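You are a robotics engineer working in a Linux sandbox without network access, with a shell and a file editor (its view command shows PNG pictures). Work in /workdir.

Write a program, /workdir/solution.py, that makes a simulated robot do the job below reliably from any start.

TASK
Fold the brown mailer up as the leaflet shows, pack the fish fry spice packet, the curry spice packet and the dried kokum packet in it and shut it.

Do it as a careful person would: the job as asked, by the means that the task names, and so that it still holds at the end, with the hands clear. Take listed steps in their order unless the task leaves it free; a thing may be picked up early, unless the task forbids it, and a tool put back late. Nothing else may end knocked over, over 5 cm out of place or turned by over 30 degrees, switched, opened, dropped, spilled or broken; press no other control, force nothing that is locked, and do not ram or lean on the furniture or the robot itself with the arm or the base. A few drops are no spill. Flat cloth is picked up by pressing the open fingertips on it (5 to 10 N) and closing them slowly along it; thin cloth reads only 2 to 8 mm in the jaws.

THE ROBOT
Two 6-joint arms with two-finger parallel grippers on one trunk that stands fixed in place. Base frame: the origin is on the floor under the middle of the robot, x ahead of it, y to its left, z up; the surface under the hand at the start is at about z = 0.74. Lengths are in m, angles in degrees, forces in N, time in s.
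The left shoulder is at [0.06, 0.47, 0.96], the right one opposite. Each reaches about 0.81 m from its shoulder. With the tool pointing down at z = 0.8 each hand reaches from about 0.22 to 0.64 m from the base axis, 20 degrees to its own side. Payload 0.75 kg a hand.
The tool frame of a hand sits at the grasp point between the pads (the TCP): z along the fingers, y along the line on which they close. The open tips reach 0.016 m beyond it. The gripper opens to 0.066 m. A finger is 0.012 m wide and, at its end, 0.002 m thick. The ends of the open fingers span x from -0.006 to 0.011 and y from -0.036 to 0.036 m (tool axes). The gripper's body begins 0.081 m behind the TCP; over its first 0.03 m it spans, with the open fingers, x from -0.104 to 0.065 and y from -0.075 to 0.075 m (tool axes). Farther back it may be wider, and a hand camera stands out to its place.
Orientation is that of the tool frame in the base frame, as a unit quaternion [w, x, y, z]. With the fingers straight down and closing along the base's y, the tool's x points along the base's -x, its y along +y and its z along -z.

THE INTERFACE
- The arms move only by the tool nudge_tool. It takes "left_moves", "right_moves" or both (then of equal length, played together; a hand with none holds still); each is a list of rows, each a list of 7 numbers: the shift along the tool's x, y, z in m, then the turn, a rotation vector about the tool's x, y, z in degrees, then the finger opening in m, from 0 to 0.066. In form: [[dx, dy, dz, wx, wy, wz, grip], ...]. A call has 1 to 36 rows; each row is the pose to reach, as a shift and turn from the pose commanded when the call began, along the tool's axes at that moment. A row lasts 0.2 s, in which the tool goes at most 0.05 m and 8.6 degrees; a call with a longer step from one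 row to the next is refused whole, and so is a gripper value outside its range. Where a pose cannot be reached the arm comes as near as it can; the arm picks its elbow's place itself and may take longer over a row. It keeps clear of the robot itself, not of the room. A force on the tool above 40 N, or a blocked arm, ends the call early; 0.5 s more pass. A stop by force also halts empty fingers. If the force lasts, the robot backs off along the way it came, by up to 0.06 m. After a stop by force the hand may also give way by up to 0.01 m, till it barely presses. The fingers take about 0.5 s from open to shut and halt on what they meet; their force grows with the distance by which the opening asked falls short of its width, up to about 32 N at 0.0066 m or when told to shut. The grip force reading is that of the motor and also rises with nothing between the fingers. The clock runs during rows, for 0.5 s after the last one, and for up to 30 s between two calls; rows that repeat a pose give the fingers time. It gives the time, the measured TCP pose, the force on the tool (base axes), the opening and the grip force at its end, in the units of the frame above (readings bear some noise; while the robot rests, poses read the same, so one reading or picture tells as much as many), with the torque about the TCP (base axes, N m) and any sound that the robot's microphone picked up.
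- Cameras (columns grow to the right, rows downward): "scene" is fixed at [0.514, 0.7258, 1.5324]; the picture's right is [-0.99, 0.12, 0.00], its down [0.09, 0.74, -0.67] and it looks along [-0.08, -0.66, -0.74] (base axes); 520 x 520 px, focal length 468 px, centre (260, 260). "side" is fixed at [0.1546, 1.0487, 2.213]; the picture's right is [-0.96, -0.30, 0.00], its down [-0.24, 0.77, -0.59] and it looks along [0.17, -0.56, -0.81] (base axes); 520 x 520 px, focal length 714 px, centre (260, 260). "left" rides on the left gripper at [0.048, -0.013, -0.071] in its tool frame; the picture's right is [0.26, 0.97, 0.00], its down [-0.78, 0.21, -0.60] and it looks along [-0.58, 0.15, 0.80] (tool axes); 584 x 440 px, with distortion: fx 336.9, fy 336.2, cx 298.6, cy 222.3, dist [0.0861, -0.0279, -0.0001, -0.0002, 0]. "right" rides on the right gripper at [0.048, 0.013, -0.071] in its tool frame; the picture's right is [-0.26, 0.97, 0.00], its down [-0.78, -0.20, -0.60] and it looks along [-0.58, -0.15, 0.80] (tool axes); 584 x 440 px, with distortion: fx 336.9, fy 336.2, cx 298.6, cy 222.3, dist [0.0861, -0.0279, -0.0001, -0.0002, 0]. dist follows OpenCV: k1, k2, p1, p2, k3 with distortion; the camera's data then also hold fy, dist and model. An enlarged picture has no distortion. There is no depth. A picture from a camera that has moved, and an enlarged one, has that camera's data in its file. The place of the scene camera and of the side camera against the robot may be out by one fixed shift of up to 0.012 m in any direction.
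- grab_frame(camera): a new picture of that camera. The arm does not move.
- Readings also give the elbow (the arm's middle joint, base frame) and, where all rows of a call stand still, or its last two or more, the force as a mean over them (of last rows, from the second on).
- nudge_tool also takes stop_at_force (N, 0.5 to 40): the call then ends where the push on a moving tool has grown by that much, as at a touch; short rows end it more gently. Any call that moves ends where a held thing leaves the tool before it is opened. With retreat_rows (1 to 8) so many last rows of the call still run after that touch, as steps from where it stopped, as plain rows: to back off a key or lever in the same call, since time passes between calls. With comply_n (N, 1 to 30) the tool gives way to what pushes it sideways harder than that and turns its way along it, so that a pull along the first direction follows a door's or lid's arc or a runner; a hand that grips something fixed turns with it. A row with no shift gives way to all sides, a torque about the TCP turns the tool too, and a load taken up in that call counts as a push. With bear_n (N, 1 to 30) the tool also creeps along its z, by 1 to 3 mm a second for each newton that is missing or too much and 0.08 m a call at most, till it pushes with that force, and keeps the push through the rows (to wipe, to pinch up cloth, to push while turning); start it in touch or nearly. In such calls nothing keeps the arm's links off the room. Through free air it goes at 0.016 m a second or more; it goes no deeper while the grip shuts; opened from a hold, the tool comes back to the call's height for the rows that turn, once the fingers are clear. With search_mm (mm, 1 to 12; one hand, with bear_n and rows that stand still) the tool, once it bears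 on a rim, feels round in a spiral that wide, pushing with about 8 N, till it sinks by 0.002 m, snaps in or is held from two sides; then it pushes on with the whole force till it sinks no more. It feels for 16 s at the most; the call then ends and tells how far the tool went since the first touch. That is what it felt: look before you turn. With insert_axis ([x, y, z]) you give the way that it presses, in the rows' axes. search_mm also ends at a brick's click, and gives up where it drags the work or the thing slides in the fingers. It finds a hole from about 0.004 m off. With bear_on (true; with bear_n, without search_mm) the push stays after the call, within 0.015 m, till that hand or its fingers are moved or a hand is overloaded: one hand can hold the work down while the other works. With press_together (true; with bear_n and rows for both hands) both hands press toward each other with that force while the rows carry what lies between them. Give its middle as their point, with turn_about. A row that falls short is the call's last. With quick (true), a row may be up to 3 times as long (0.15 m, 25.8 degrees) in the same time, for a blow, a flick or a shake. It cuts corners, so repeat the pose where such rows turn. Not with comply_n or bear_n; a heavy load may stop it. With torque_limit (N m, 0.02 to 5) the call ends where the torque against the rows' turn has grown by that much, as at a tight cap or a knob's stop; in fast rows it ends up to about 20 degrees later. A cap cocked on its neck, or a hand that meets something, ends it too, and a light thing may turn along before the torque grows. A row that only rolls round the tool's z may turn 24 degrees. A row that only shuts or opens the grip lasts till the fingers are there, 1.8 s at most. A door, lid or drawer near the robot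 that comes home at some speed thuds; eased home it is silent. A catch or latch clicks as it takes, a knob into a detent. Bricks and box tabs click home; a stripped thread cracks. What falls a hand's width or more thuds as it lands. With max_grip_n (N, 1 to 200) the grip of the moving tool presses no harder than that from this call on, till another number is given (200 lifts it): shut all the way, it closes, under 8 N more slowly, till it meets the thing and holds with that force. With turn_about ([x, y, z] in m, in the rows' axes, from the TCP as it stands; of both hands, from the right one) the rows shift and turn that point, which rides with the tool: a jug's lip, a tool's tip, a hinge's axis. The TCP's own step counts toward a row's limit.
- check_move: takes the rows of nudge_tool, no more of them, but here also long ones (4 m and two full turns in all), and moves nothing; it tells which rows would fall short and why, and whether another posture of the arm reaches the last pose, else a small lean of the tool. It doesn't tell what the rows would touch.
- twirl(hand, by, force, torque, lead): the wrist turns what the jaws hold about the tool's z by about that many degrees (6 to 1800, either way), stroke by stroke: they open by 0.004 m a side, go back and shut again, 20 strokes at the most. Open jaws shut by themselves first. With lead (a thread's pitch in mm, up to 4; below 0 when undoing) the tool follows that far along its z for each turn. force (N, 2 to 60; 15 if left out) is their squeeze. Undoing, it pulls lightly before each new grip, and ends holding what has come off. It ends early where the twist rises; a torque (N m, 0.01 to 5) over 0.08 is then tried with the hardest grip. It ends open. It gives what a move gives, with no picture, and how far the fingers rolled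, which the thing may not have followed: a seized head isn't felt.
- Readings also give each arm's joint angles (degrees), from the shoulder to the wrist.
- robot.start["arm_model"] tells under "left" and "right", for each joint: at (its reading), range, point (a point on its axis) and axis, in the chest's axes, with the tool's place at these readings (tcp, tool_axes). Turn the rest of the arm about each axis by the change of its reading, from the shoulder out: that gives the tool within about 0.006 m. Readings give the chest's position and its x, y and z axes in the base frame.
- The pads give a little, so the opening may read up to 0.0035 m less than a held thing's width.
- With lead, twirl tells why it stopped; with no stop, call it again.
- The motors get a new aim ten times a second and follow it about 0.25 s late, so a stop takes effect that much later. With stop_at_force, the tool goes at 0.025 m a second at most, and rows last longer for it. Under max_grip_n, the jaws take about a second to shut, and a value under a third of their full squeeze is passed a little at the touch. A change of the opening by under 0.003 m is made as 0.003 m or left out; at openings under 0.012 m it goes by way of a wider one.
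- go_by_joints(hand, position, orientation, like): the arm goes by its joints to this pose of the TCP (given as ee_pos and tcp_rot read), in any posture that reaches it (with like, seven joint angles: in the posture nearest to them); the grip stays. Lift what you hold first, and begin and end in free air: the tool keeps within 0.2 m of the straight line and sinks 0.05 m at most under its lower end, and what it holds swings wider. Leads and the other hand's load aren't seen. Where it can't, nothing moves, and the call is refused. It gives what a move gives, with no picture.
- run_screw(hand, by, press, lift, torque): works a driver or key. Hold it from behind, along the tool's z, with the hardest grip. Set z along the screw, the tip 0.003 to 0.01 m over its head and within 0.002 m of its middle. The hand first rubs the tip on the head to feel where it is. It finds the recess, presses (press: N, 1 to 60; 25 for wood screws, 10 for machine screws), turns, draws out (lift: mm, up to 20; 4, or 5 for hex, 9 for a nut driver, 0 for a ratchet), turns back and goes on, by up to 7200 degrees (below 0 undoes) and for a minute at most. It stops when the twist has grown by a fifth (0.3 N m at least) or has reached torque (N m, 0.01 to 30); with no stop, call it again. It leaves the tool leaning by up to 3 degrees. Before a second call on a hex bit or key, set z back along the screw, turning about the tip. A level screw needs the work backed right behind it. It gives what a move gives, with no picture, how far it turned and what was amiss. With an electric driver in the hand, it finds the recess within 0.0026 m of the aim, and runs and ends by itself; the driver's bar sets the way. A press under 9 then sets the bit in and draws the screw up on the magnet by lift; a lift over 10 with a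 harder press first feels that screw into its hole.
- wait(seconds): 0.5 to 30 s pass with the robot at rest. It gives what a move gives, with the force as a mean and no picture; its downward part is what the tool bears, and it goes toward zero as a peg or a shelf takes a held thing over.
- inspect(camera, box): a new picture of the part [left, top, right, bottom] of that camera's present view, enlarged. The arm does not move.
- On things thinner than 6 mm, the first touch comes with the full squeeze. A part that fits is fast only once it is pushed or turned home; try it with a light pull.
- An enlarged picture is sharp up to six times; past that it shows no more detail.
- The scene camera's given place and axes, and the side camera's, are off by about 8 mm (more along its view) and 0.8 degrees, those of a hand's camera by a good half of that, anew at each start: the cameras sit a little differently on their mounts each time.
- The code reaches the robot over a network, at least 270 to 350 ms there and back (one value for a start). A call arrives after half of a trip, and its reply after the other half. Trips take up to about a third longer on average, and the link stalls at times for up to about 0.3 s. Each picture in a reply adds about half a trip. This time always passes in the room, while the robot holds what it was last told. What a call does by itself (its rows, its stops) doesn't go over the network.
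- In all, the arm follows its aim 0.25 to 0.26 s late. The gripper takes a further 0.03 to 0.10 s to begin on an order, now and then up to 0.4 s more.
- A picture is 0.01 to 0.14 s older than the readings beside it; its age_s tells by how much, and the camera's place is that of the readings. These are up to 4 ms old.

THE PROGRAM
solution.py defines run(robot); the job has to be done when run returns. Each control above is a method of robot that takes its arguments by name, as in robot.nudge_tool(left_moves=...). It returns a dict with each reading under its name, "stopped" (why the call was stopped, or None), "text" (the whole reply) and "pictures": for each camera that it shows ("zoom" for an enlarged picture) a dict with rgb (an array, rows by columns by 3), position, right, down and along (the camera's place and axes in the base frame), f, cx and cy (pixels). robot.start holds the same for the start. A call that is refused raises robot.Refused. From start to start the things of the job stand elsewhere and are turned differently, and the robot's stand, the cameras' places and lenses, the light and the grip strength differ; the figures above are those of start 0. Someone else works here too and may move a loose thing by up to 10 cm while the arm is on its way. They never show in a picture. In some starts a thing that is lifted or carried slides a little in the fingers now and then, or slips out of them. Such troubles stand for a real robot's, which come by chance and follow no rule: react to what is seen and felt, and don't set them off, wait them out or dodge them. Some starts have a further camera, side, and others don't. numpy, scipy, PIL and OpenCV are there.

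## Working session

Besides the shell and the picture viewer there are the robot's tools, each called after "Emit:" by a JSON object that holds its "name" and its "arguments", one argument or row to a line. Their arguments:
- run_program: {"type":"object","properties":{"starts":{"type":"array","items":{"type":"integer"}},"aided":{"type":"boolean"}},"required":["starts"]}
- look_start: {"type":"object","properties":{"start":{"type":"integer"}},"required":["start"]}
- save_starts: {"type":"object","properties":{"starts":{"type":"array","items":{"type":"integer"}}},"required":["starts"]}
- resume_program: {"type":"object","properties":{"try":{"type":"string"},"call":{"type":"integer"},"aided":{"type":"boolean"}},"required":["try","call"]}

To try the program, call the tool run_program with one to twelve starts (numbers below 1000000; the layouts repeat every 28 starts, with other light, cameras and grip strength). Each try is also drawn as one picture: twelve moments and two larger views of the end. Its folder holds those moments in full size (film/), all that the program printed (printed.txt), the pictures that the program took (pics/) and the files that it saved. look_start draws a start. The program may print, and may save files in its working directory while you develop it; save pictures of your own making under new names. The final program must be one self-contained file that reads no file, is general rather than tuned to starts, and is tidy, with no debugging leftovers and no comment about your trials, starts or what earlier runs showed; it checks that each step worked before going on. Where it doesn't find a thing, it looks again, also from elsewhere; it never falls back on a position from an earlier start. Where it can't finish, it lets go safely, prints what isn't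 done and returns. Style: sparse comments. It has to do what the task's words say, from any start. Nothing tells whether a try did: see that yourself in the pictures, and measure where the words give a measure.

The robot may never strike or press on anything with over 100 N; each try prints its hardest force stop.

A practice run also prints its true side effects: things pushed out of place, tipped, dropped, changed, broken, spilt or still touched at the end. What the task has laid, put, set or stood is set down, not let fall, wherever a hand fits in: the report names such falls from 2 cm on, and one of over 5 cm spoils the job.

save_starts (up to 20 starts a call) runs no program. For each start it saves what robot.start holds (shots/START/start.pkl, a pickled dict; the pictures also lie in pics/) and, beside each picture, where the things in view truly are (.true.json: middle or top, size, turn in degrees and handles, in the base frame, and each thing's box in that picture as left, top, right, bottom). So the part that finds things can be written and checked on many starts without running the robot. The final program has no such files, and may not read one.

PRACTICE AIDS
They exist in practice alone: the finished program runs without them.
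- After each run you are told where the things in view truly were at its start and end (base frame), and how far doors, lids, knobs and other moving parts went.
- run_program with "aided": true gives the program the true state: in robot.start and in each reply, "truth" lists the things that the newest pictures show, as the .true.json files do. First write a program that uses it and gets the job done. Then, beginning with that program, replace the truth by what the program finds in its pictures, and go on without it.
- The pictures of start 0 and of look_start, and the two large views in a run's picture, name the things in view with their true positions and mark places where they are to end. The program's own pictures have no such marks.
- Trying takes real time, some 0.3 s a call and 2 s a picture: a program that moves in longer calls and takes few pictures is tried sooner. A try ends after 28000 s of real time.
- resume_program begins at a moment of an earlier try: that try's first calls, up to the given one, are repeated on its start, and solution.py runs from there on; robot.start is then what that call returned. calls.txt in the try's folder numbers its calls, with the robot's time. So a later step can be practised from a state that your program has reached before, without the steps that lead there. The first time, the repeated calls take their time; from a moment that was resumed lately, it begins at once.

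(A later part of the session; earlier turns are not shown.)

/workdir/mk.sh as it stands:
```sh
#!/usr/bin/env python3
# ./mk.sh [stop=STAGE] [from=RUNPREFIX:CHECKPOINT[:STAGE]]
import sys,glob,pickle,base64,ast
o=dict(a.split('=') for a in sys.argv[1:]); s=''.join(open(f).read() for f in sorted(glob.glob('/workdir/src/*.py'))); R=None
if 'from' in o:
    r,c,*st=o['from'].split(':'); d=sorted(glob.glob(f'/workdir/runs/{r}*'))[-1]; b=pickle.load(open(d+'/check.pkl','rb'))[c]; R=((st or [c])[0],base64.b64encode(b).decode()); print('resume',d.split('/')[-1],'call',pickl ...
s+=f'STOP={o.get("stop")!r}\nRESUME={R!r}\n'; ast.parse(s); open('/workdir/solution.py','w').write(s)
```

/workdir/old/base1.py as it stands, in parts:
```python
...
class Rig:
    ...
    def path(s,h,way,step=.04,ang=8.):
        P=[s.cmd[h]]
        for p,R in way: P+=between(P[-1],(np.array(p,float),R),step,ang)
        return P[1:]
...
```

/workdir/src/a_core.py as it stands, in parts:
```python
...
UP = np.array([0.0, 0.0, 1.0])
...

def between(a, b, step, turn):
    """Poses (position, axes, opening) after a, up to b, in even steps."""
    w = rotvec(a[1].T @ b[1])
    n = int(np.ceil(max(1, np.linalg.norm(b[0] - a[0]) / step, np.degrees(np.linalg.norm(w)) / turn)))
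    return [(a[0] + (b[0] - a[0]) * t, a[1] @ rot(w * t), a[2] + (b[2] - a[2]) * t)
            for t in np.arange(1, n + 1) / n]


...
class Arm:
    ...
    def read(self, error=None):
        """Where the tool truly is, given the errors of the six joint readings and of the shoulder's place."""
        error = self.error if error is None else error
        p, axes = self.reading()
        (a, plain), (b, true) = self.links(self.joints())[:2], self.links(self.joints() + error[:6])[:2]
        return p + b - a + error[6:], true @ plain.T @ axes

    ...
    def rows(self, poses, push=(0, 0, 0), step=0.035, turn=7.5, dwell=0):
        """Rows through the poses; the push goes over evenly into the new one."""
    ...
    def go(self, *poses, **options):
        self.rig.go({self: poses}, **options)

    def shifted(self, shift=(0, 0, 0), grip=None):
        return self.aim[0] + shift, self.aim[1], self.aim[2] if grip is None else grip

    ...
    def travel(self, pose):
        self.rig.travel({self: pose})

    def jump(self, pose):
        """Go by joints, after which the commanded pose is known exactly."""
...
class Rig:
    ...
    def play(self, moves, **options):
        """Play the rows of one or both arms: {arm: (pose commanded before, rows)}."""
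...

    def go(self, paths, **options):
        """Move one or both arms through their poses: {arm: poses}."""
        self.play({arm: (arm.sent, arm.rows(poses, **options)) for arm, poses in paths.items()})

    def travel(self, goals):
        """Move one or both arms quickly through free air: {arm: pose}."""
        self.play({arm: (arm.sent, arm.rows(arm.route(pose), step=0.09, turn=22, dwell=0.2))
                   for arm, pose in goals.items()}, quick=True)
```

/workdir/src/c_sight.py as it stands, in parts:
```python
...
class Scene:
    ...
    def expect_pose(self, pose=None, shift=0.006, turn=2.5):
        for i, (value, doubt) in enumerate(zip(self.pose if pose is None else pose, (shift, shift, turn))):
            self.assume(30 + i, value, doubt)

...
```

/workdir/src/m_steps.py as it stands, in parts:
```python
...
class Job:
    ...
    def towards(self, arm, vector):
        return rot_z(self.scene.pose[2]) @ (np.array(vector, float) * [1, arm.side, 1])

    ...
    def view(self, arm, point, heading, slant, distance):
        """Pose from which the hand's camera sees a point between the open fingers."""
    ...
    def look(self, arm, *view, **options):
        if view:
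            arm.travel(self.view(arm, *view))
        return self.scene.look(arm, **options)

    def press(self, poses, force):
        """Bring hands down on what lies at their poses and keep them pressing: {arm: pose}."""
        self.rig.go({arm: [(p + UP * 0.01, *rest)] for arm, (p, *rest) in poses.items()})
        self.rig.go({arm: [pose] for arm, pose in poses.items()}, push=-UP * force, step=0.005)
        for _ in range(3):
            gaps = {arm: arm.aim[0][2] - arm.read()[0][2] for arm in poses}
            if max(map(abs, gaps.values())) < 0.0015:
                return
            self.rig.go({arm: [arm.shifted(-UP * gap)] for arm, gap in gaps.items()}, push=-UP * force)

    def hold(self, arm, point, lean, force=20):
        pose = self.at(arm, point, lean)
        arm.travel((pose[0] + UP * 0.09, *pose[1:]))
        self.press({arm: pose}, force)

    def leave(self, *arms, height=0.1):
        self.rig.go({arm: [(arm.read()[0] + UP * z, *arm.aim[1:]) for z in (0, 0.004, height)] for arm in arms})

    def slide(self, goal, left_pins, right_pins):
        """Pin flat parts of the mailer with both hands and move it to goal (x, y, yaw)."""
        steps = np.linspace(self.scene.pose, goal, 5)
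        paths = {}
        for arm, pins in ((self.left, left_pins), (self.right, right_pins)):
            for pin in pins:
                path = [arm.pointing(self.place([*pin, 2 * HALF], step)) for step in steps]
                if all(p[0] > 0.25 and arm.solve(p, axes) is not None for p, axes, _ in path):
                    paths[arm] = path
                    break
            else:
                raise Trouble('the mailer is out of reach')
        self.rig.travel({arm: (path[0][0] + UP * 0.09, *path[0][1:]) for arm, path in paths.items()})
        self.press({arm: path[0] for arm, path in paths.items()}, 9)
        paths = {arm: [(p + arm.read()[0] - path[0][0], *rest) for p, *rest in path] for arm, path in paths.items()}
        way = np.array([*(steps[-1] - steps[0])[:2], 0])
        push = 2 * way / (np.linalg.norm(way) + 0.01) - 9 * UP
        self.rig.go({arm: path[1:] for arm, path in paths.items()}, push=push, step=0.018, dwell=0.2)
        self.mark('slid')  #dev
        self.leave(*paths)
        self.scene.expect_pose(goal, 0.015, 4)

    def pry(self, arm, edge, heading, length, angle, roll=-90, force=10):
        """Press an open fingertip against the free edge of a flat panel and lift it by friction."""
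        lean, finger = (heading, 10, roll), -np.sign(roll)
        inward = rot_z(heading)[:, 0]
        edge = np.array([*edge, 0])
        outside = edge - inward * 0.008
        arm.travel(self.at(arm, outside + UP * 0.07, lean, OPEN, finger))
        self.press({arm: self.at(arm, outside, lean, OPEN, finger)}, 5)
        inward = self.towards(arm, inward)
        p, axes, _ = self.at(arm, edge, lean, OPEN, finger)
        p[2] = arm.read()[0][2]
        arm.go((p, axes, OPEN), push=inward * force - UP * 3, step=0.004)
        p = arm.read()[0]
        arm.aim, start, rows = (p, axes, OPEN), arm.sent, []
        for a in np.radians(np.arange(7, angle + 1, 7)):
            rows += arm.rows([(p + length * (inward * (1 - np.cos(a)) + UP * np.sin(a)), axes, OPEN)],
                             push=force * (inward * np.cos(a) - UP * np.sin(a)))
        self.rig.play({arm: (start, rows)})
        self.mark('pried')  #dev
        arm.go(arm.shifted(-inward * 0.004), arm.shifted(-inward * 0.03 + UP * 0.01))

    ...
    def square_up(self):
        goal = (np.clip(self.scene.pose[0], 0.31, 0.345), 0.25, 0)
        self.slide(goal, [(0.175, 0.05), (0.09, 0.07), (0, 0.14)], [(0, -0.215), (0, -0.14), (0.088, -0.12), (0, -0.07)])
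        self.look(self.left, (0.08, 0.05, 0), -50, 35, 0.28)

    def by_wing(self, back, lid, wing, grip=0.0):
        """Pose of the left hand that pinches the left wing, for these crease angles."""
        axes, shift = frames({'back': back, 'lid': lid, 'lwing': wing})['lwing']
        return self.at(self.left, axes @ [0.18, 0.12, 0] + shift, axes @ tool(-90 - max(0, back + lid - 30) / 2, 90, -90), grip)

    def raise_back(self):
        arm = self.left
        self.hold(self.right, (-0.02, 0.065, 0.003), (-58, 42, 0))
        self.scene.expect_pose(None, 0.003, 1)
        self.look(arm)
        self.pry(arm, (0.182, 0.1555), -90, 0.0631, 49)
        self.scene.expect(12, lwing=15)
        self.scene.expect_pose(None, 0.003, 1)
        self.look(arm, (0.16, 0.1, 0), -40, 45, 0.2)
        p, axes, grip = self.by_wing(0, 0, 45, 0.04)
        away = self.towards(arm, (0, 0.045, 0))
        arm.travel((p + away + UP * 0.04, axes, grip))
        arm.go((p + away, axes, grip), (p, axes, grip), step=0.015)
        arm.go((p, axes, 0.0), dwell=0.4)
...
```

```bash
cd /workdir; tail -9 runs/019_start12/log.txt | cut -c1-250| sed 's/  */ /g'; ./lg 17 019_start3 | head -27
```

```text
13 21s l [451 53 849] [2 3 0] F [-3 2 1] w0.0 | 257 34 -1 -11/0 
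13 21s r [ 336 -104 850] [ 3 -2 1] F [-2 -3 0] w0.0 | 257 34 -1 -11/0 
14 22s l [450 53 770] [1 4 1] F [0 0 2] w0.0 | 257 34 -1 -11/0 
14 22s r [ 335 -104 769] [ 3 -2 0] F [1 1 2] w0.0 | 257 34 -1 -11/0 
15 24s l [449 55 760] [0 6 1] F [-4 6 17] w0.0 | 257 34 0 -11/0 
15 24s r [ 332 -107 760] [ 0 -5 0] F [-2 -6 18] w0.0 | 257 34 0 -11/0 
16 25s l [454 91 764] [ -31 -215 3] F [-2 2 1] w0.0 stopped in row 4 (right hand): the force on the tool passed its limit at 40 N (the readings are from after the stop); the commanded pose is now the measured one stopped in row 4 (right hand): 
16 25s r [346 -68 760] [ -48 -187 2] F [1 4 1] w0.2 stopped in row 4 (right hand): the force on the tool passed its limit at 40 N (the readings are from after the stop); the commanded pose is now the measured one stopped in row 4 (right hand): the
## FAILED Trouble('a move was cut short') [('square_up', 740), ('slide', 700), ('go', 229), ('play', 225)]
13 21s l [547 275 856] [3 4 7] F [-3 1 1] w0.0 | 400 159 -1 21/0 
13 21s r [479 -47 850] [1 -2 1] F [4 4 -1] w0.0 | 400 159 -1 21/0 
14 22s l [545 273 773] [1 3 3] F [2 0 1] w0.0 | 400 159 -1 21/0 
14 22s r [479 -47 771] [2 -2 2] F [1 1 1] w0.0 | 400 159 -1 21/0 
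15 24s l [541 274 760] [-2 4 1] F [-5 2 18] w0.0 | 400 159 0 21/0 
15 24s r [477 -49 761] [0 -5 3] F [-1 -3 14] w0.0 | 400 159 0 21/0 
16 25s l [541 274 760] [-3 4 0] F [0 0 10] w0.0 | 400 159 0 21/0 
16 25s r [477 -50 762] [-1 -5 0] F [4 3 3] w0.0 | 400 159 0 21/0 
17 28s l [513 309 760] [-4 5 0] F [4 -2 4] w0.0 | 362 204 0 15/0 
17 28s r [333 27 760] [-9 1 -1] F [-1 -1 1] w0.0 | 362 204 0 15/0 
## 17 slid | 362 204 0 15/0 
18 30s l [512 309 859] [-1 0 -2] F [-1 0 -2] w0.0 | 360 205 0 15/0 
18 30s r [332 29 861] [-1 2 1] F [-1 0 -3] w0.0 | 360 205 0 15/0 
19 32s l [346 362 906] [3 -4 3] F [3 -1 -1] w66.1 | 360 205 0 15/0 
## 20 look l 81 1 3 .6
## 20 32s >> raise_back
21 34s r [358 136 847] [1 5 0] F [-2 -4 1] w0.0 | 360 205 0 15/0 
22 36s r [357 131 766] [0 0 -1] F [-2 -4 2] w0.0 | 360 205 0 15/0 
23 37s r [357 130 762] [0 -1 5] F [3 7 19] w0.0 | 360 205 -1 15/0 
24 38s r [354 125 762] [-3 -6 0] F [3 7 11] w0.0 | 358 200 -1 15/0 
## 25 look l 124 2 3 .8
26 41s l [501 379 833] [-1 -2 1] F [-4 0 0] w66.1 | 357 200 -1 15/0 
27 42s l [502 381 774] [0 -1 2] F [3 -1 1] w66.1 | 357 199 -1 15/0 
28 44s l [499 382 762] [-2 0 0] F [-1 0 9] w65.9 | 357 199 -1 15/0 
29 45s l [509 367 763] [5 -7 2] F [-1 8 1] w66.1 | 360 198 -1 13/0 
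30 48s l [508 325 806] [-7 -21 -5] F [0 -1 -2] w66.1 | 363 197 -1 12/0 
## 30 pried | 363 197 -1 12/0 
```

```bash
cd /workdir; python3 - <<'E'
s=open('src/a_core.py').read()
s=s.replace('''    def go(self, paths, **options):
        """Move one or both arms through their poses: {arm: poses}."""
        self.play({arm: (arm.sent, arm.rows(poses, **options)) for arm, poses in paths.items()})
''','''    def go(self, paths, push=(0, 0, 0), **options):
        """Move one or both arms through their poses: {arm: poses}."""
        self.play({arm: (arm.sent, arm.rows(poses, push[arm] if isinstance(push, dict) else push, **options))
                   for arm, poses in paths.items()})
''')
s=s.replace('''def between(''','''def lowest(axes):
    """How far a fingertip's lowest corner lies under its middle."""
    return np.abs(axes[2, :2]) @ [0.0047, 0.002]


def between(''')
open('src/a_core.py','w').write(s)
s=open('src/m_steps.py').read()
a=s.index("    def press(self"); b=s.index("    def hold(self")
s=s[:a]+'''    def press(self, poses, force):
        """Bring hands down on what lies at their poses and keep them pressing: {arm: pose}."""
        poses = {arm: (p + UP * lowest(axes), axes, grip) for arm, (p, axes, grip) in poses.items()}
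        self.rig.go({arm: [(p + UP * 0.008, *rest)] for arm, (p, *rest) in poses.items()})
        self.rig.go({arm: [pose] for arm, pose in poses.items()}, push=-UP * force, step=0.004)
        for _ in range(3):
            gaps = {arm: max(0, arm.aim[0][2] - arm.read()[0][2]) for arm in poses}
            if max(gaps.values()) < 0.002:
                return
            self.rig.go({arm: [arm.shifted(-UP * gap)] for arm, gap in gaps.items()}, push=-UP * force)

'''+s[b:]
a=s.index("        paths = {arm: [(p + arm.read()[0] - path[0][0]"); b=s.index("        self.mark('slid')")
s=s[:a]+'''        paths = {arm: [(p + UP * (arm.read()[0][2] - path[0][0][2] - lowest(path[0][1]) + lowest(axes)), axes, grip)
                       for p, axes, grip in path] for arm, path in paths.items()}
        if bear:
            self.rig.play({arm: (arm.sent, arm.rows(path[1:], -9 * UP, step=0.01)) for arm, path in paths.items()}, bear_n=6)
            self.leave(*paths)
            for arm in paths: arm.jump(arm.aim)
            self.scene.expect_pose(goal, 0.03, 8)
            return
        for i in range(1, 5):
            ways = {arm: (path[i][0] - path[i - 1][0]) * [1, 1, 0] for arm, path in paths.items()}
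            push = {arm: 9 * (0.55 * way / (np.linalg.norm(way) + 0.002) - UP) for arm, way in ways.items()}
            if i == 1: self.rig.go({arm: path[:1] for arm, path in paths.items()}, push=push)
            self.rig.go({arm: path[i:i + 1] for arm, path in paths.items()}, push=push, step=0.015)
'''+s[b:]
s=s.replace("def slide(self, goal, left_pins, right_pins):","def slide(self, goal, left_pins, right_pins, bear=False):").replace("expect_pose(goal, 0.015, 4)","expect_pose(goal, 0.03, 8)")
a=s.index("        self.slide(goal, [(0.175"); b=s.index("    def by_wing")
s=s[:a]+'''        for g, bear in ((goal, False), ((0.33, 0.17, 15), True), (goal, True), (goal, False)):
            if np.abs((self.scene.pose - g) / [0.012, 0.012, 4]).max() < 1: continue
            self.slide(g, [(0.175, 0.12), (0.09, 0.12), (0, 0.14)], [(0, -0.215), (0, -0.14), (0.088, -0.12), (0, -0.07)], bear)
            self.left.travel(self.view(self.left, (0.08, 0.05, 0), -50, 35, 0.32))
            self.look(self.left, search=True)
            self.mark(f'slide {g} {bear}')

'''+s[b:]
s=s.replace("roll=-90, force=10):","roll=-90, force=9, skew=0):")
s=s.replace("push=inward * force - UP * 3, step=0.004)","push=inward * force + aside - UP * 3, step=0.004)").replace("push=force * (inward * np.cos(a) - UP * np.sin(a)))","push=force * (inward * np.cos(a) - UP * np.sin(a)) + aside)")
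s=s.replace("        inward = self.towards(arm, inward)\n","        aside, inward = self.towards(arm, np.cross(UP, inward) * skew * force), self.towards(arm, inward)\n")
s=s.replace("0.0631, 49)","0.0631, 49, force=8, skew=-0.45)")
open('src/m_steps.py','w').write(s)
E
./mk.sh; python3 tools/dry.py 3
```

```text
3 72 calls 141 s 
```

Emit:
{"name": "run_program", "arguments": {
  "starts": [12,3],
  "aided": true
}}

```text
start 12: the program ran to its end; ended at 136 s after 86 calls; force stops 0; side effects: none; picture: runs/020_start12/film.png
truly, at the start (base frame, m): brown mailer middle [0.257, 0.034, 0.741], turned -101.0 degrees; fish fry spice packet middle [0.495, -0.31, 0.752], turned 81.0 degrees; brown mailer inside top [0.261, 0.033, 0.743], turned -101.0 degrees; curry spice packet middle [0.402, -0.29, 0.752], turned 74.0 degrees; dried kokum packet middle [0.309, -0.271, 0.752], turned 80.0 degrees; brown mailer back wall middle [0.344, 0.016, 0.741], turned to -0.0 degrees (shut 90.0, open 0.0); narrow parcel tray middle [0.402, -0.29, 0.745], turned 78.0 degrees; brown mailer front wall middle [0.171, 0.051, 0.741], turned to -0.0 degrees (shut 90.0, open 0.0); brown mailer right back ear middle [0.318, -0.104, 0.741], turned to 0.0 degrees (shut 90.0, open 0.0); brown mailer right outer wall middle [0.23, -0.104, 0.741], turned to -0.0 degrees (shut 90.0, open 0.0); brown mailer left back ear middle [0.366, 0.137, 0.741], turned to 0.0 degrees (shut 90.0, open 0.0); brown mailer lid middle [0.428, -0.001, 0.741], turned to -0.0 degrees (shut 90.0, open 0.0); brown mailer left outer wall middle [0.285, 0.171, 0.741], turned to -0.0 degrees (shut 90.0, open 0.0); brown mailer right front ear middle [0.148, -0.07, 0.741], turned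 to -0.0 degrees (shut 90.0, open 0.0); brown mailer right wall top middle [0.222, -0.143, 0.741], turned to 0.0 degrees (shut 90.0, open 0.0); brown mailer left front ear middle [0.197, 0.171, 0.741], turned to -0.0 degrees (shut 90.0, open 0.0)
truly, at the end (base frame, m): brown mailer middle [0.296, 0.245, 0.742], turned -87.0 degrees; fish fry spice packet middle [0.496, -0.31, 0.752], turned 81.0 degrees; brown mailer inside top [0.3, 0.245, 0.743], turned -87.0 degrees; curry spice packet middle [0.403, -0.29, 0.752], turned 74.0 degrees; dried kokum packet middle [0.31, -0.27, 0.752], turned 80.0 degrees; brown mailer right back ear middle [0.365, 0.125, 0.774], turned to -0.0 degrees (shut 90.0, open 0.0); brown mailer back wall middle [0.36, 0.248, 0.776], turned to 70.0 degrees (shut 90.0, open 0.0); brown mailer right lid wing middle [0.413, 0.132, 0.844], turned to -1.0 degrees (shut 90.0, open 0.0); brown mailer right outer wall middle [0.303, 0.105, 0.742], turned to 0.0 degrees (shut 90.0, open 0.0); brown mailer lid middle [0.407, 0.251, 0.846], turned to -24.8 degrees (shut 90.0, open 0.0); brown mailer right front ear middle [0.216, 0.118, 0.742], turned to 1.2 degrees (shut 90.0, open 0.0); brown mailer front wall middle [0.208, 0.24, 0.742], turned to 0.1 degrees (shut 90.0, open 0.0); brown mailer right wall top middle [0.305, 0.065, 0.742], turned to -0.1 degrees (shut 90.0, open 0.0); brown mailer left lid wing middle [0.399, 0.369, 0.846], turned to 2.9 degrees (shut 90.0, open 0.0); brown mailer left wall top middle [0.286, 0.424, 0.742], turned to 0.1 degrees (shut 90.0, open 0.0); brown mailer left back ear middle [0.353, 0.371, 0.774], turned to 0.1 degrees (shut 90.0, open 0.0)
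truly, parts that move: brown mailer back wall turns from 90 (shut) to 0 (open) degrees: -0 at the start, -0 to 132.8 on the way, 70 at the end; brown mailer front wall turns from 90 (shut) to 0 (open) degrees: -0 at the start, -0 to 0.1 on the way, 0.1 at the end; brown mailer right back ear turns from 90 (shut) to 0 (open) degrees: 0 at the start, -0.1 to 0 on the way, -0 at the end; brown mailer right outer wall turns from 90 (shut) to 0 (open) degrees: -0 at the start, -0 to 1.6 on the way, 0 at the end; brown mailer left back ear turns from 90 (shut) to 0 (open) degrees: 0 at the start, 0 to 0.1 on the way, 0.1 at the end; brown mailer lid turns from 90 (shut) to 0 (open) degrees: -0 at the start, -50.2 to 8.7 on the way, -24.8 at the end; brown mailer left outer wall turns from 90 (shut) to 0 (open) degrees: -0 at the start, -0 to -0 on the way, 0 at the end; brown mailer right front ear turns from 90 (shut) to 0 (open) degrees: -0 at the start, -0 to 1.2 on the way, 1.2 at the end

start 3: the program ran to its end; ended at 139 s after 86 calls; force stops 0; side effects: none; picture: runs/020_start3/film.png
truly, at the start (base frame, m): brown mailer middle [0.4, 0.159, 0.741], turned -69.0 degrees; fish fry spice packet middle [0.419, -0.285, 0.752], turned -94.0 degrees; brown mailer inside top [0.404, 0.16, 0.743], turned -69.0 degrees; curry spice packet middle [0.513, -0.296, 0.752], turned -101.0 degrees; dried kokum packet middle [0.607, -0.308, 0.752], turned -95.0 degrees; brown mailer front wall middle [0.318, 0.127, 0.741], turned to -0.0 degrees (shut 90.0, open 0.0); brown mailer right front ear middle [0.364, 0.013, 0.741], turned to -0.0 degrees (shut 90.0, open 0.0); brown mailer right outer wall middle [0.451, 0.028, 0.741], turned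 to -0.0 degrees (shut 90.0, open 0.0); brown mailer left front ear middle [0.275, 0.242, 0.741], turned to -0.0 degrees (shut 90.0, open 0.0); brown mailer back wall middle [0.482, 0.191, 0.741], turned to -0.0 degrees (shut 90.0, open 0.0); brown mailer right wall top middle [0.465, -0.009, 0.741], turned to 0.0 degrees (shut 90.0, open 0.0); brown mailer left outer wall middle [0.349, 0.289, 0.741], turned to -0.0 degrees (shut 90.0, open 0.0); brown mailer right back ear middle [0.525, 0.076, 0.741], turned to 0.0 degrees (shut 90.0, open 0.0); brown mailer right inner wall middle [0.479, -0.045, 0.741], turned to 0.0 degrees (shut 90.0, open 0.0); brown mailer left wall top middle [0.335, 0.326, 0.741], turned to 0.0 degrees (shut 90.0, open 0.0); brown mailer left back ear middle [0.436, 0.305, 0.741], turned to 0.0 degrees (shut 90.0, open 0.0)
truly, at the end (base frame, m): brown mailer middle [0.347, 0.246, 0.742], turned -91.0 degrees; fish fry spice packet middle [0.419, -0.285, 0.752], turned -94.0 degrees; brown mailer inside top [0.351, 0.246, 0.743], turned -91.0 degrees; curry spice packet middle [0.513, -0.296, 0.752], turned -101.0 degrees; dried kokum packet middle [0.607, -0.308, 0.752], turned -95.0 degrees; brown mailer right outer wall middle [0.345, 0.106, 0.742], turned to 0.0 degrees (shut 90.0, open 0.0); brown mailer right front ear middle [0.258, 0.124, 0.742], turned to 0.0 degrees (shut 90.0, open 0.0); brown mailer front wall middle [0.259, 0.247, 0.742], turned to 0.1 degrees (shut 90.0, open 0.0); brown mailer right wall top middle [0.344, 0.066, 0.742], turned to -0.0 degrees (shut 90.0, open 0.0); brown mailer right back ear middle [0.432, 0.122, 0.742], turned to 0.0 degrees (shut 90.0, open 0.0); brown mailer back wall middle [0.435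, 0.245, 0.741], turned to -0.0 degrees (shut 90.0, open 0.0); brown mailer left front ear middle [0.262, 0.37, 0.742], turned to 0.1 degrees (shut 90.0, open 0.0); brown mailer left wall top middle [0.349, 0.426, 0.742], turned to -0.0 degrees (shut 90.0, open 0.0); brown mailer left outer wall middle [0.348, 0.386, 0.742], turned to 0.0 degrees (shut 90.0, open 0.0); brown mailer right inner wall middle [0.344, 0.027, 0.742], turned to 0.0 degrees (shut 90.0, open 0.0); brown mailer left inner wall middle [0.349, 0.465, 0.742], turned to -0.0 degrees (shut 90.0, open 0.0)
truly, parts that move: brown mailer front wall turns from 90 (shut) to 0 (open) degrees: -0 at the start, -0 to 0.1 on the way, 0.1 at the end; brown mailer right front ear turns from 90 (shut) to 0 (open) degrees: -0 at the start, -0 to -0 on the way, 0 at the end; brown mailer right outer wall turns from 90 (shut) to 0 (open) degrees: -0 at the start, -0 to 0.1 on the way, 0 at the end; brown mailer left front ear turns from 90 (shut) to 0 (open) degrees: -0 at the start, -0 to 0.1 on the way, 0.1 at the end; brown mailer back wall turns from 90 (shut) to 0 (open) degrees: -0 at the start, -0 to 0.1 on the way, -0 at the end; brown mailer right wall top turns from 90 (shut) to 0 (open) degrees: 0 at the start, -0.1 to 0 on the way, -0 at the end; brown mailer left outer wall turns from 90 (shut) to 0 (open) degrees: -0 at the start, -0 to 0.3 on the way, 0 at the end; brown mailer right back ear turns from 90 (shut) to 0 (open) degrees: 0 at the start, 0 to 0 on the way, 0 at the end
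```

```bash
cd /workdir; ./nt 020 2 | grep -v fingers | tail -n +8
```

```text
12 18s >> square_up
20 slid | 305 234 0 1/0 
23 look l 128 12 2 -.6
23 slide (np.float64(.31), .25, 0) False | 304 236 0 1/0 
32 look l 133 13 2 .0
32 slide (.33, .17, 15) True | 313 196 0 9/0 
41 look l 133 12 3 -.7
41 slide (np.float64(.31), .25, 0) True | 305 233 0 4/0 
49 slid | 301 247 0 1/0 
52 look l 124 12 3 .0
52 slide (np.float64(.31), .25, 0) False | 299 248 0 0/0 
52 79s >> raise_back
56 look l 137 12 3 .0
61 pried | 299 248 -1 0/0 lwing=49
64 look l 54 12 2 -.1 lwing=22(21)
67 pinched | 299 248 -1 0/0 lwing=45
68 (20, 7, 40) | 299 248 -1 0/0 back=18 lid=9 lwing=40
69 (45, 10, 30) | 298 248 0 0/0 back=46 lid=6 lwing=30
70 (70, 5, 20) | 298 248 0 0/0 back=69 lid=4 lwing=20
71 (40, 0, 25) | 299 248 -1 0/0 back=39 lid=3 lwing=25
72 (14, -12, 36) | 299 248 -1 0/0 back=11 lid=-4 lwing=36
73 (40, -38, 32) | 298 248 -1 1/0 back=31 lid=-23 lwing=33
74 (80, -50, 20) | 295 249 0 3/0 back=62 lid=-22 lwing=21
75 (110, -55, 10) | 294 249 -1 4/0 back=84 lid=-23 lwing=12
76 (130, -60, 0) | 293 249 -1 4/0 back=109 lid=-37 lwing=-2
77 (145, -62, -10) | 294 249 -1 4/0 back=132 lid=-49 lwing=-15 rwing=-8
79 held | 294 249 -1 4/0 back=133 lid=-50 lwing=-15 rwing=-10
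85 look l 88 15 2 -.3 back=73(70) lid=-28(-25) lwing=-6(3)
86 135s >> end
== 020_start3
0 0s >> find
3 look l 234 -10 -10 -.3
5 look l 143 -9 -10 -.8
7 look l 98 -8 -10 -.5
10 look r 167 1 -2 .8
12 look r 148 1 -1 .6
12 18s >> square_up
20 slid | 357 233 0 6/0 
23 look l 137 1 -1 -.2
23 slide (np.float64(.345), .25, 0) False | 357 234 0 7/0 
32 look l 131 1 -1 -.2
32 slide (.33, .17, 15) True | 336 195 0 12/0 
41 look l 137 2 0 .3
41 slide (np.float64(.345), .25, 0) True | 345 233 0 3/0 
49 slid | 348 249 0 0/0 
52 look l 138 2 -0 -.2
52 slide (np.float64(.345), .25, 0) False | 347 250 -1 0/0 
52 79s >> raise_back
56 look l 145 2 -1 -.2
61 pried | 348 249 -1 -1/0 
64 look l 46 1 0 .3
67 pinched | 348 249 -1 -1/0 
68 (20, 7, 40) | 348 249 -1 -1/0 
69 (45, 10, 30) | 348 249 -1 -1/0 
70 (70, 5, 20) | 348 249 -1 -1/0 
71 (40, 0, 25) | 348 249 -1 -1/0 
72 (14, -12, 36) | 348 249 -1 -1/0 
73 (40, -38, 32) | 348 249 -1 -1/0 
74 (80, -50, 20) | 348 249 -1 -1/0 
75 (110, -55, 10) | 348 249 -1 -1/0 
76 (130, -60, 0) | 348 249 -1 -1/0 
77 (145, -62, -10) | 348 249 -1 -1/0 
79 held | 348 249 -1 -1/0 
85 look l 42 1 0 .3 back=89(-0) lid=-35
86 137s >> end
```

```bash
cd /workdir && ls && wc -l src/*.py && cat src/a_core.py
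```

```text
lg
mk.sh
nt
old
pics
runs
shots
solution.py
src
start0
tools
view
  240 src/a_core.py
   52 src/b_model.py
  338 src/c_sight.py
  169 src/m_steps.py
   62 src/z_dev.py
  861 total
"""Folds a roll-end mailer, packs three packets into it and shuts it."""
import cv2
import numpy as np
from scipy.linalg import block_diag
from scipy.ndimage import gaussian_filter1d, minimum_filter1d
from scipy.spatial.transform import Rotation

TABLE = 0.74
OPEN = 0.066
TIP = np.array([0.0028, 0, 0.016])
UP = np.array([0.0, 0.0, 1.0])


class Trouble(Exception):
    """A step that could not be done."""


def rot(vector):
    return cv2.Rodrigues(np.asarray(vector, float))[0]


def rotvec(matrix):
    return Rotation.from_matrix(matrix).as_rotvec()


def rot_y(degrees):
    c, s = np.cos(np.radians(degrees)), np.sin(np.radians(degrees))
    return np.array([[c, 0, s], [0, 1, 0], [-s, 0, c]])


def rot_z(degrees):
    c, s = np.cos(np.radians(degrees)), np.sin(np.radians(degrees))
    return np.array([[c, -s, 0], [s, c, 0], [0, 0, 1]])


def tool(heading, tilt=0, roll=0):
    """Tool axes: the fingers lean out of the vertical by tilt, towards heading."""
    return rot_z(heading) @ rot_y(180 - tilt) @ rot_z(roll)


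def lowest(axes):
    """How far a fingertip's lowest corner lies under its middle."""
    return np.abs(axes[2, :2]) @ [0.0047, 0.002]


def between(a, b, step, turn):
    """Poses (position, axes, opening) after a, up to b, in even steps."""
    w = rotvec(a[1].T @ b[1])
    n = int(np.ceil(max(1, np.linalg.norm(b[0] - a[0]) / step, np.degrees(np.linalg.norm(w)) / turn)))
    return [(a[0] + (b[0] - a[0]) * t, a[1] @ rot(w * t), a[2] + (b[2] - a[2]) * t)
            for t in np.arange(1, n + 1) / n]


# ---------------------------------------------------------------- arms

class Arm:
    """One arm, with its sag, joint friction and softness allowed for."""

    UPPER, BEND, FORE, HAND = 0.30594, 11.31, 0.3, 0.1996
    LOW = np.array([-172, -100, 5, -172, 8, -172])
    HIGH = np.array([172, 68, 175, 172, 123, 172])
    STIFFNESS = np.array([1.1, 5.5, 4.3, 1.0, 1.0, 0.2])

    def __init__(self, rig, name):
        self.rig, self.name = rig, name
        self.side = 1 if name == 'left' else -1
        self.shoulder = np.array([0.06, 0.47 * self.side, 0.96])
        self.error = np.zeros(9)
        self.way = np.zeros(6)
        self.reset(min(OPEN, self.width()))

    def reset(self, grip):
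        self.sent, self.aim = (*self.reading(), grip), (*self.read(), grip)
        self.q = self.strained = self.joints()
        self.push = np.zeros(3)

    def reading(self):
        w, x, y, z = self.rig.state[self.name + '_tcp_rot']
        return np.array(self.rig.state[self.name + '_ee_pos']), Rotation.from_quat([x, y, z, w]).as_matrix()

    def read(self, error=None):
        """Where the tool truly is, given the errors of the six joint readings and of the shoulder's place."""
        error = self.error if error is None else error
        p, axes = self.reading()
        (a, plain), (b, true) = self.links(self.joints())[:2], self.links(self.joints() + error[:6])[:2]
        return p + b - a + error[6:], true @ plain.T @ axes

    def joints(self):
        return np.delete(self.rig.state[self.name + '_joint angles'], 2)

    def width(self):
        return self.rig.state[self.name + '_width']

    def force(self):
        return np.array(self.rig.state[self.name + '_contact_force'])

    def links(self, q):
        """Tool position and axes, and each joint's point and axis."""
        waist = rot_z(-self.side * q[0])
        upper = waist @ rot_y(q[1])
        fore = upper @ rot_y(q[2])
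        rolled = fore @ rot_z(-self.side * q[3])
        axes = rolled @ rot_y(q[4]) @ rot_z(-self.side * q[5])
        elbow = self.shoulder + upper @ [0.06, 0, 0.3]
        wrist = elbow + fore[:, 2] * self.FORE
        points = np.array([self.shoulder, self.shoulder, elbow, wrist, wrist, wrist])
        spins = np.array([-self.side * UP, waist[:, 1], waist[:, 1], -self.side * fore[:, 2],
                          rolled[:, 1], -self.side * axes[:, 2]])
        return wrist + axes[:, 2] * self.HAND, axes, points, spins

    def solve(self, p, axes, slack=0):
        """Joint readings for a true tool pose, or None; the last joint may stay short by slack."""
        d = p - self.error[6:] - axes[:, 2] * self.HAND - self.shoulder
        span = np.linalg.norm(d)
        if not 0.12 < span < self.UPPER + self.FORE - 0.006:
            return None
        heading = np.degrees(np.arctan2(d[1], d[0]))
        slope = np.degrees(np.arccos(d[2] / span))
        upper, fore = (np.degrees(np.arccos((a * a + span * span - b * b) / (2 * a * span)))
                       for a, b in ((self.UPPER, self.FORE), (self.FORE, self.UPPER)))
        lift = slope - upper - self.BEND
        m = (rot_z(heading) @ rot_y(slope + fore)).T @ axes
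        a, b, c = np.degrees([np.arctan2(m[1, 2], m[0, 2]), np.arccos(np.clip(m[2, 2], -1, 1)),
                              np.arctan2(m[2, 1], -m[2, 0])])
        q = np.array([-self.side * heading, lift, slope + fore - lift, -self.side * a, b, -self.side * c])
        q -= self.error[:6]
        q[5] = np.clip(q[5], -170, 170) if abs(q[5]) < 170 + slack else q[5]
        return q if np.all((q > self.LOW) & (q < self.HIGH)) else None

    def nearest(self, p, axes):
        """Joint readings for a pose, with the tool leaning a little about its tip where that is needed to reach."""
        tip = p + axes @ TIP
        spin = np.cross(axes[:, 2], tip - self.shoulder)
        for lean in np.arange(0, 12, 0.5):
            leaning = rot(spin * np.radians(lean) / np.linalg.norm(spin)) @ axes
            q = self.solve(tip - leaning @ TIP, leaning, 9)
            if q is not None:
                if lean or abs(q[5]) == 170: say('LEAN', self.name, lean, q[5].round(), tip.round(2))  #dev
                return q
        raise Trouble(f'the {self.name} hand cannot reach {p.round(2)}')

    def pointing(self, tip):
        """An easy pose with the shut fingers' tip at a point."""
        out = (tip - self.shoulder)[:2]
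        axes = tool(np.degrees(np.arctan2(out[1], out[0])), np.interp(np.linalg.norm(out), (0.45, 0.72), (8, 40)))
        return tip - axes @ TIP, axes, 0.0

    def command(self, pose, push):
        """The pose to ask for so that the arm rests at pose and pushes with push."""
        q = self.nearest(*pose[:2])
        p, _, points, spins = self.links(q)
        lever = np.cross(spins, p - points)
        strained = q + lever @ push / self.STIFFNESS
        self.way = np.clip(self.way + (strained - self.strained) / 0.1, -1, 1)
        self.q, self.strained = q, strained
        elbow, wrist, hand = (np.hypot(*(x - self.shoulder)[:2]) for x in (points[2], points[3], p))
        load = 0.4 * elbow + 0.4 * wrist + 0.2 * hand
        sag = np.array([0, 3.35 * load, 1.35 * (0.7 * wrist + 0.3 * hand - elbow),
                        -1.5 * lever[3, 2], -lever[4, 2], 0])
        friction = np.array([0.15, 0.05 + 2 * load, 0.43, 0.18, 0.2, 0.18])
        return (*self.links(strained - sag + friction * self.way)[:2], pose[2])

    def rows(self, poses, push=(0, 0, 0), step=0.035, turn=7.5, dwell=0):
        """Rows through the poses; the push goes over evenly into the new one."""
        path = [self.aim]
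        for pose in poses:
            path += between(path[-1], pose, step, turn)
        quick = 3 if step > 0.05 else 1
        rows = [self.sent]
        for i, pose in enumerate(path[1:], 1):
            now = self.push + (np.array(push) - self.push) * i / (len(path) - 1)
            rows += between(rows[-1], self.command(pose, now), 0.049 * quick, 8.5 * quick)
        self.aim, self.sent, self.push = path[-1], rows[-1], np.array(push, float)
        return rows[1:] + rows[-1:] * round(dwell / 0.2)

    def go(self, *poses, **options):
        self.rig.go({self: poses}, **options)

    def shifted(self, shift=(0, 0, 0), grip=None):
        return self.aim[0] + shift, self.aim[1], self.aim[2] if grip is None else grip

    def route(self, pose):
        """Poses on the straight way in joint space to a pose."""
        goal = self.nearest(*pose[:2])
        n = int(np.abs(goal - self.q).max() / 17) + 1
        poses = []
        for t in np.arange(1, n + 1) / n:
            p, axes = self.links(self.q + (goal - self.q) * t + self.error[:6])[:2]
            p += self.error[6:]
            p[2] = max(p[2], min(pose[0][2], self.aim[0][2]))
            poses.append((p, axes, pose[2]))
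        return poses

    def travel(self, pose):
        self.rig.travel({self: pose})

    def jump(self, pose):
        """Go by joints, after which the commanded pose is known exactly."""
        p, axes, _ = self.command(pose, np.zeros(3))
        x, y, z, w = map(float, Rotation.from_matrix(axes).as_quat())
        self.rig.state = self.rig.robot.go_by_joints(
            hand=self.name, position=p.tolist(), orientation=[w, x, y, z], like=np.insert(self.q, 2, 0).tolist())
        self.sent, self.aim, self.push = (p, axes, self.aim[2]), (*pose[:2], self.aim[2]), np.zeros(3)
        self.rig.log([self])  #dev


class Rig:
    """The robot's two arms and its latest readings."""

    def __init__(self, robot):
        self.robot, self.state = robot, robot.start
        self.left, self.right = Arm(self, 'left'), Arm(self, 'right')

    def play(self, moves, **options):
        """Play the rows of one or both arms: {arm: (pose commanded before, rows)}."""
        count = max(len(rows) for _, rows in moves.values())
        for first in range(0, count, 36):
            call = {}
            for arm, (start, rows) in moves.items():
                rows = [start] + rows + rows[-1:] * (count - len(rows))
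                p, axes, _ = rows[first]
                call[arm.name + '_moves'] = [
                    [*map(float, (*(axes.T @ (q - p)), *np.degrees(rotvec(axes.T @ r)), np.clip(grip, 0, OPEN)))]
                    for q, r, grip in rows[first + 1:first + 37]]
            self.state = self.robot.nudge_tool(**call, **options)
            self.log(moves)  #dev
            if self.state['stopped'] or any('out of reach' in key for key in self.state):
                for arm in moves:
                    arm.reset(arm.aim[2])
                raise Trouble('a move was cut short')

    def go(self, paths, push=(0, 0, 0), **options):
        """Move one or both arms through their poses: {arm: poses}."""
        self.play({arm: (arm.sent, arm.rows(poses, push[arm] if isinstance(push, dict) else push, **options))
                   for arm, poses in paths.items()})

    def travel(self, goals):
        """Move one or both arms quickly through free air: {arm: pose}."""
        self.play({arm: (arm.sent, arm.rows(arm.route(pose), step=0.09, turn=22, dwell=0.2))
                   for arm, pose in goals.items()}, quick=True)
```

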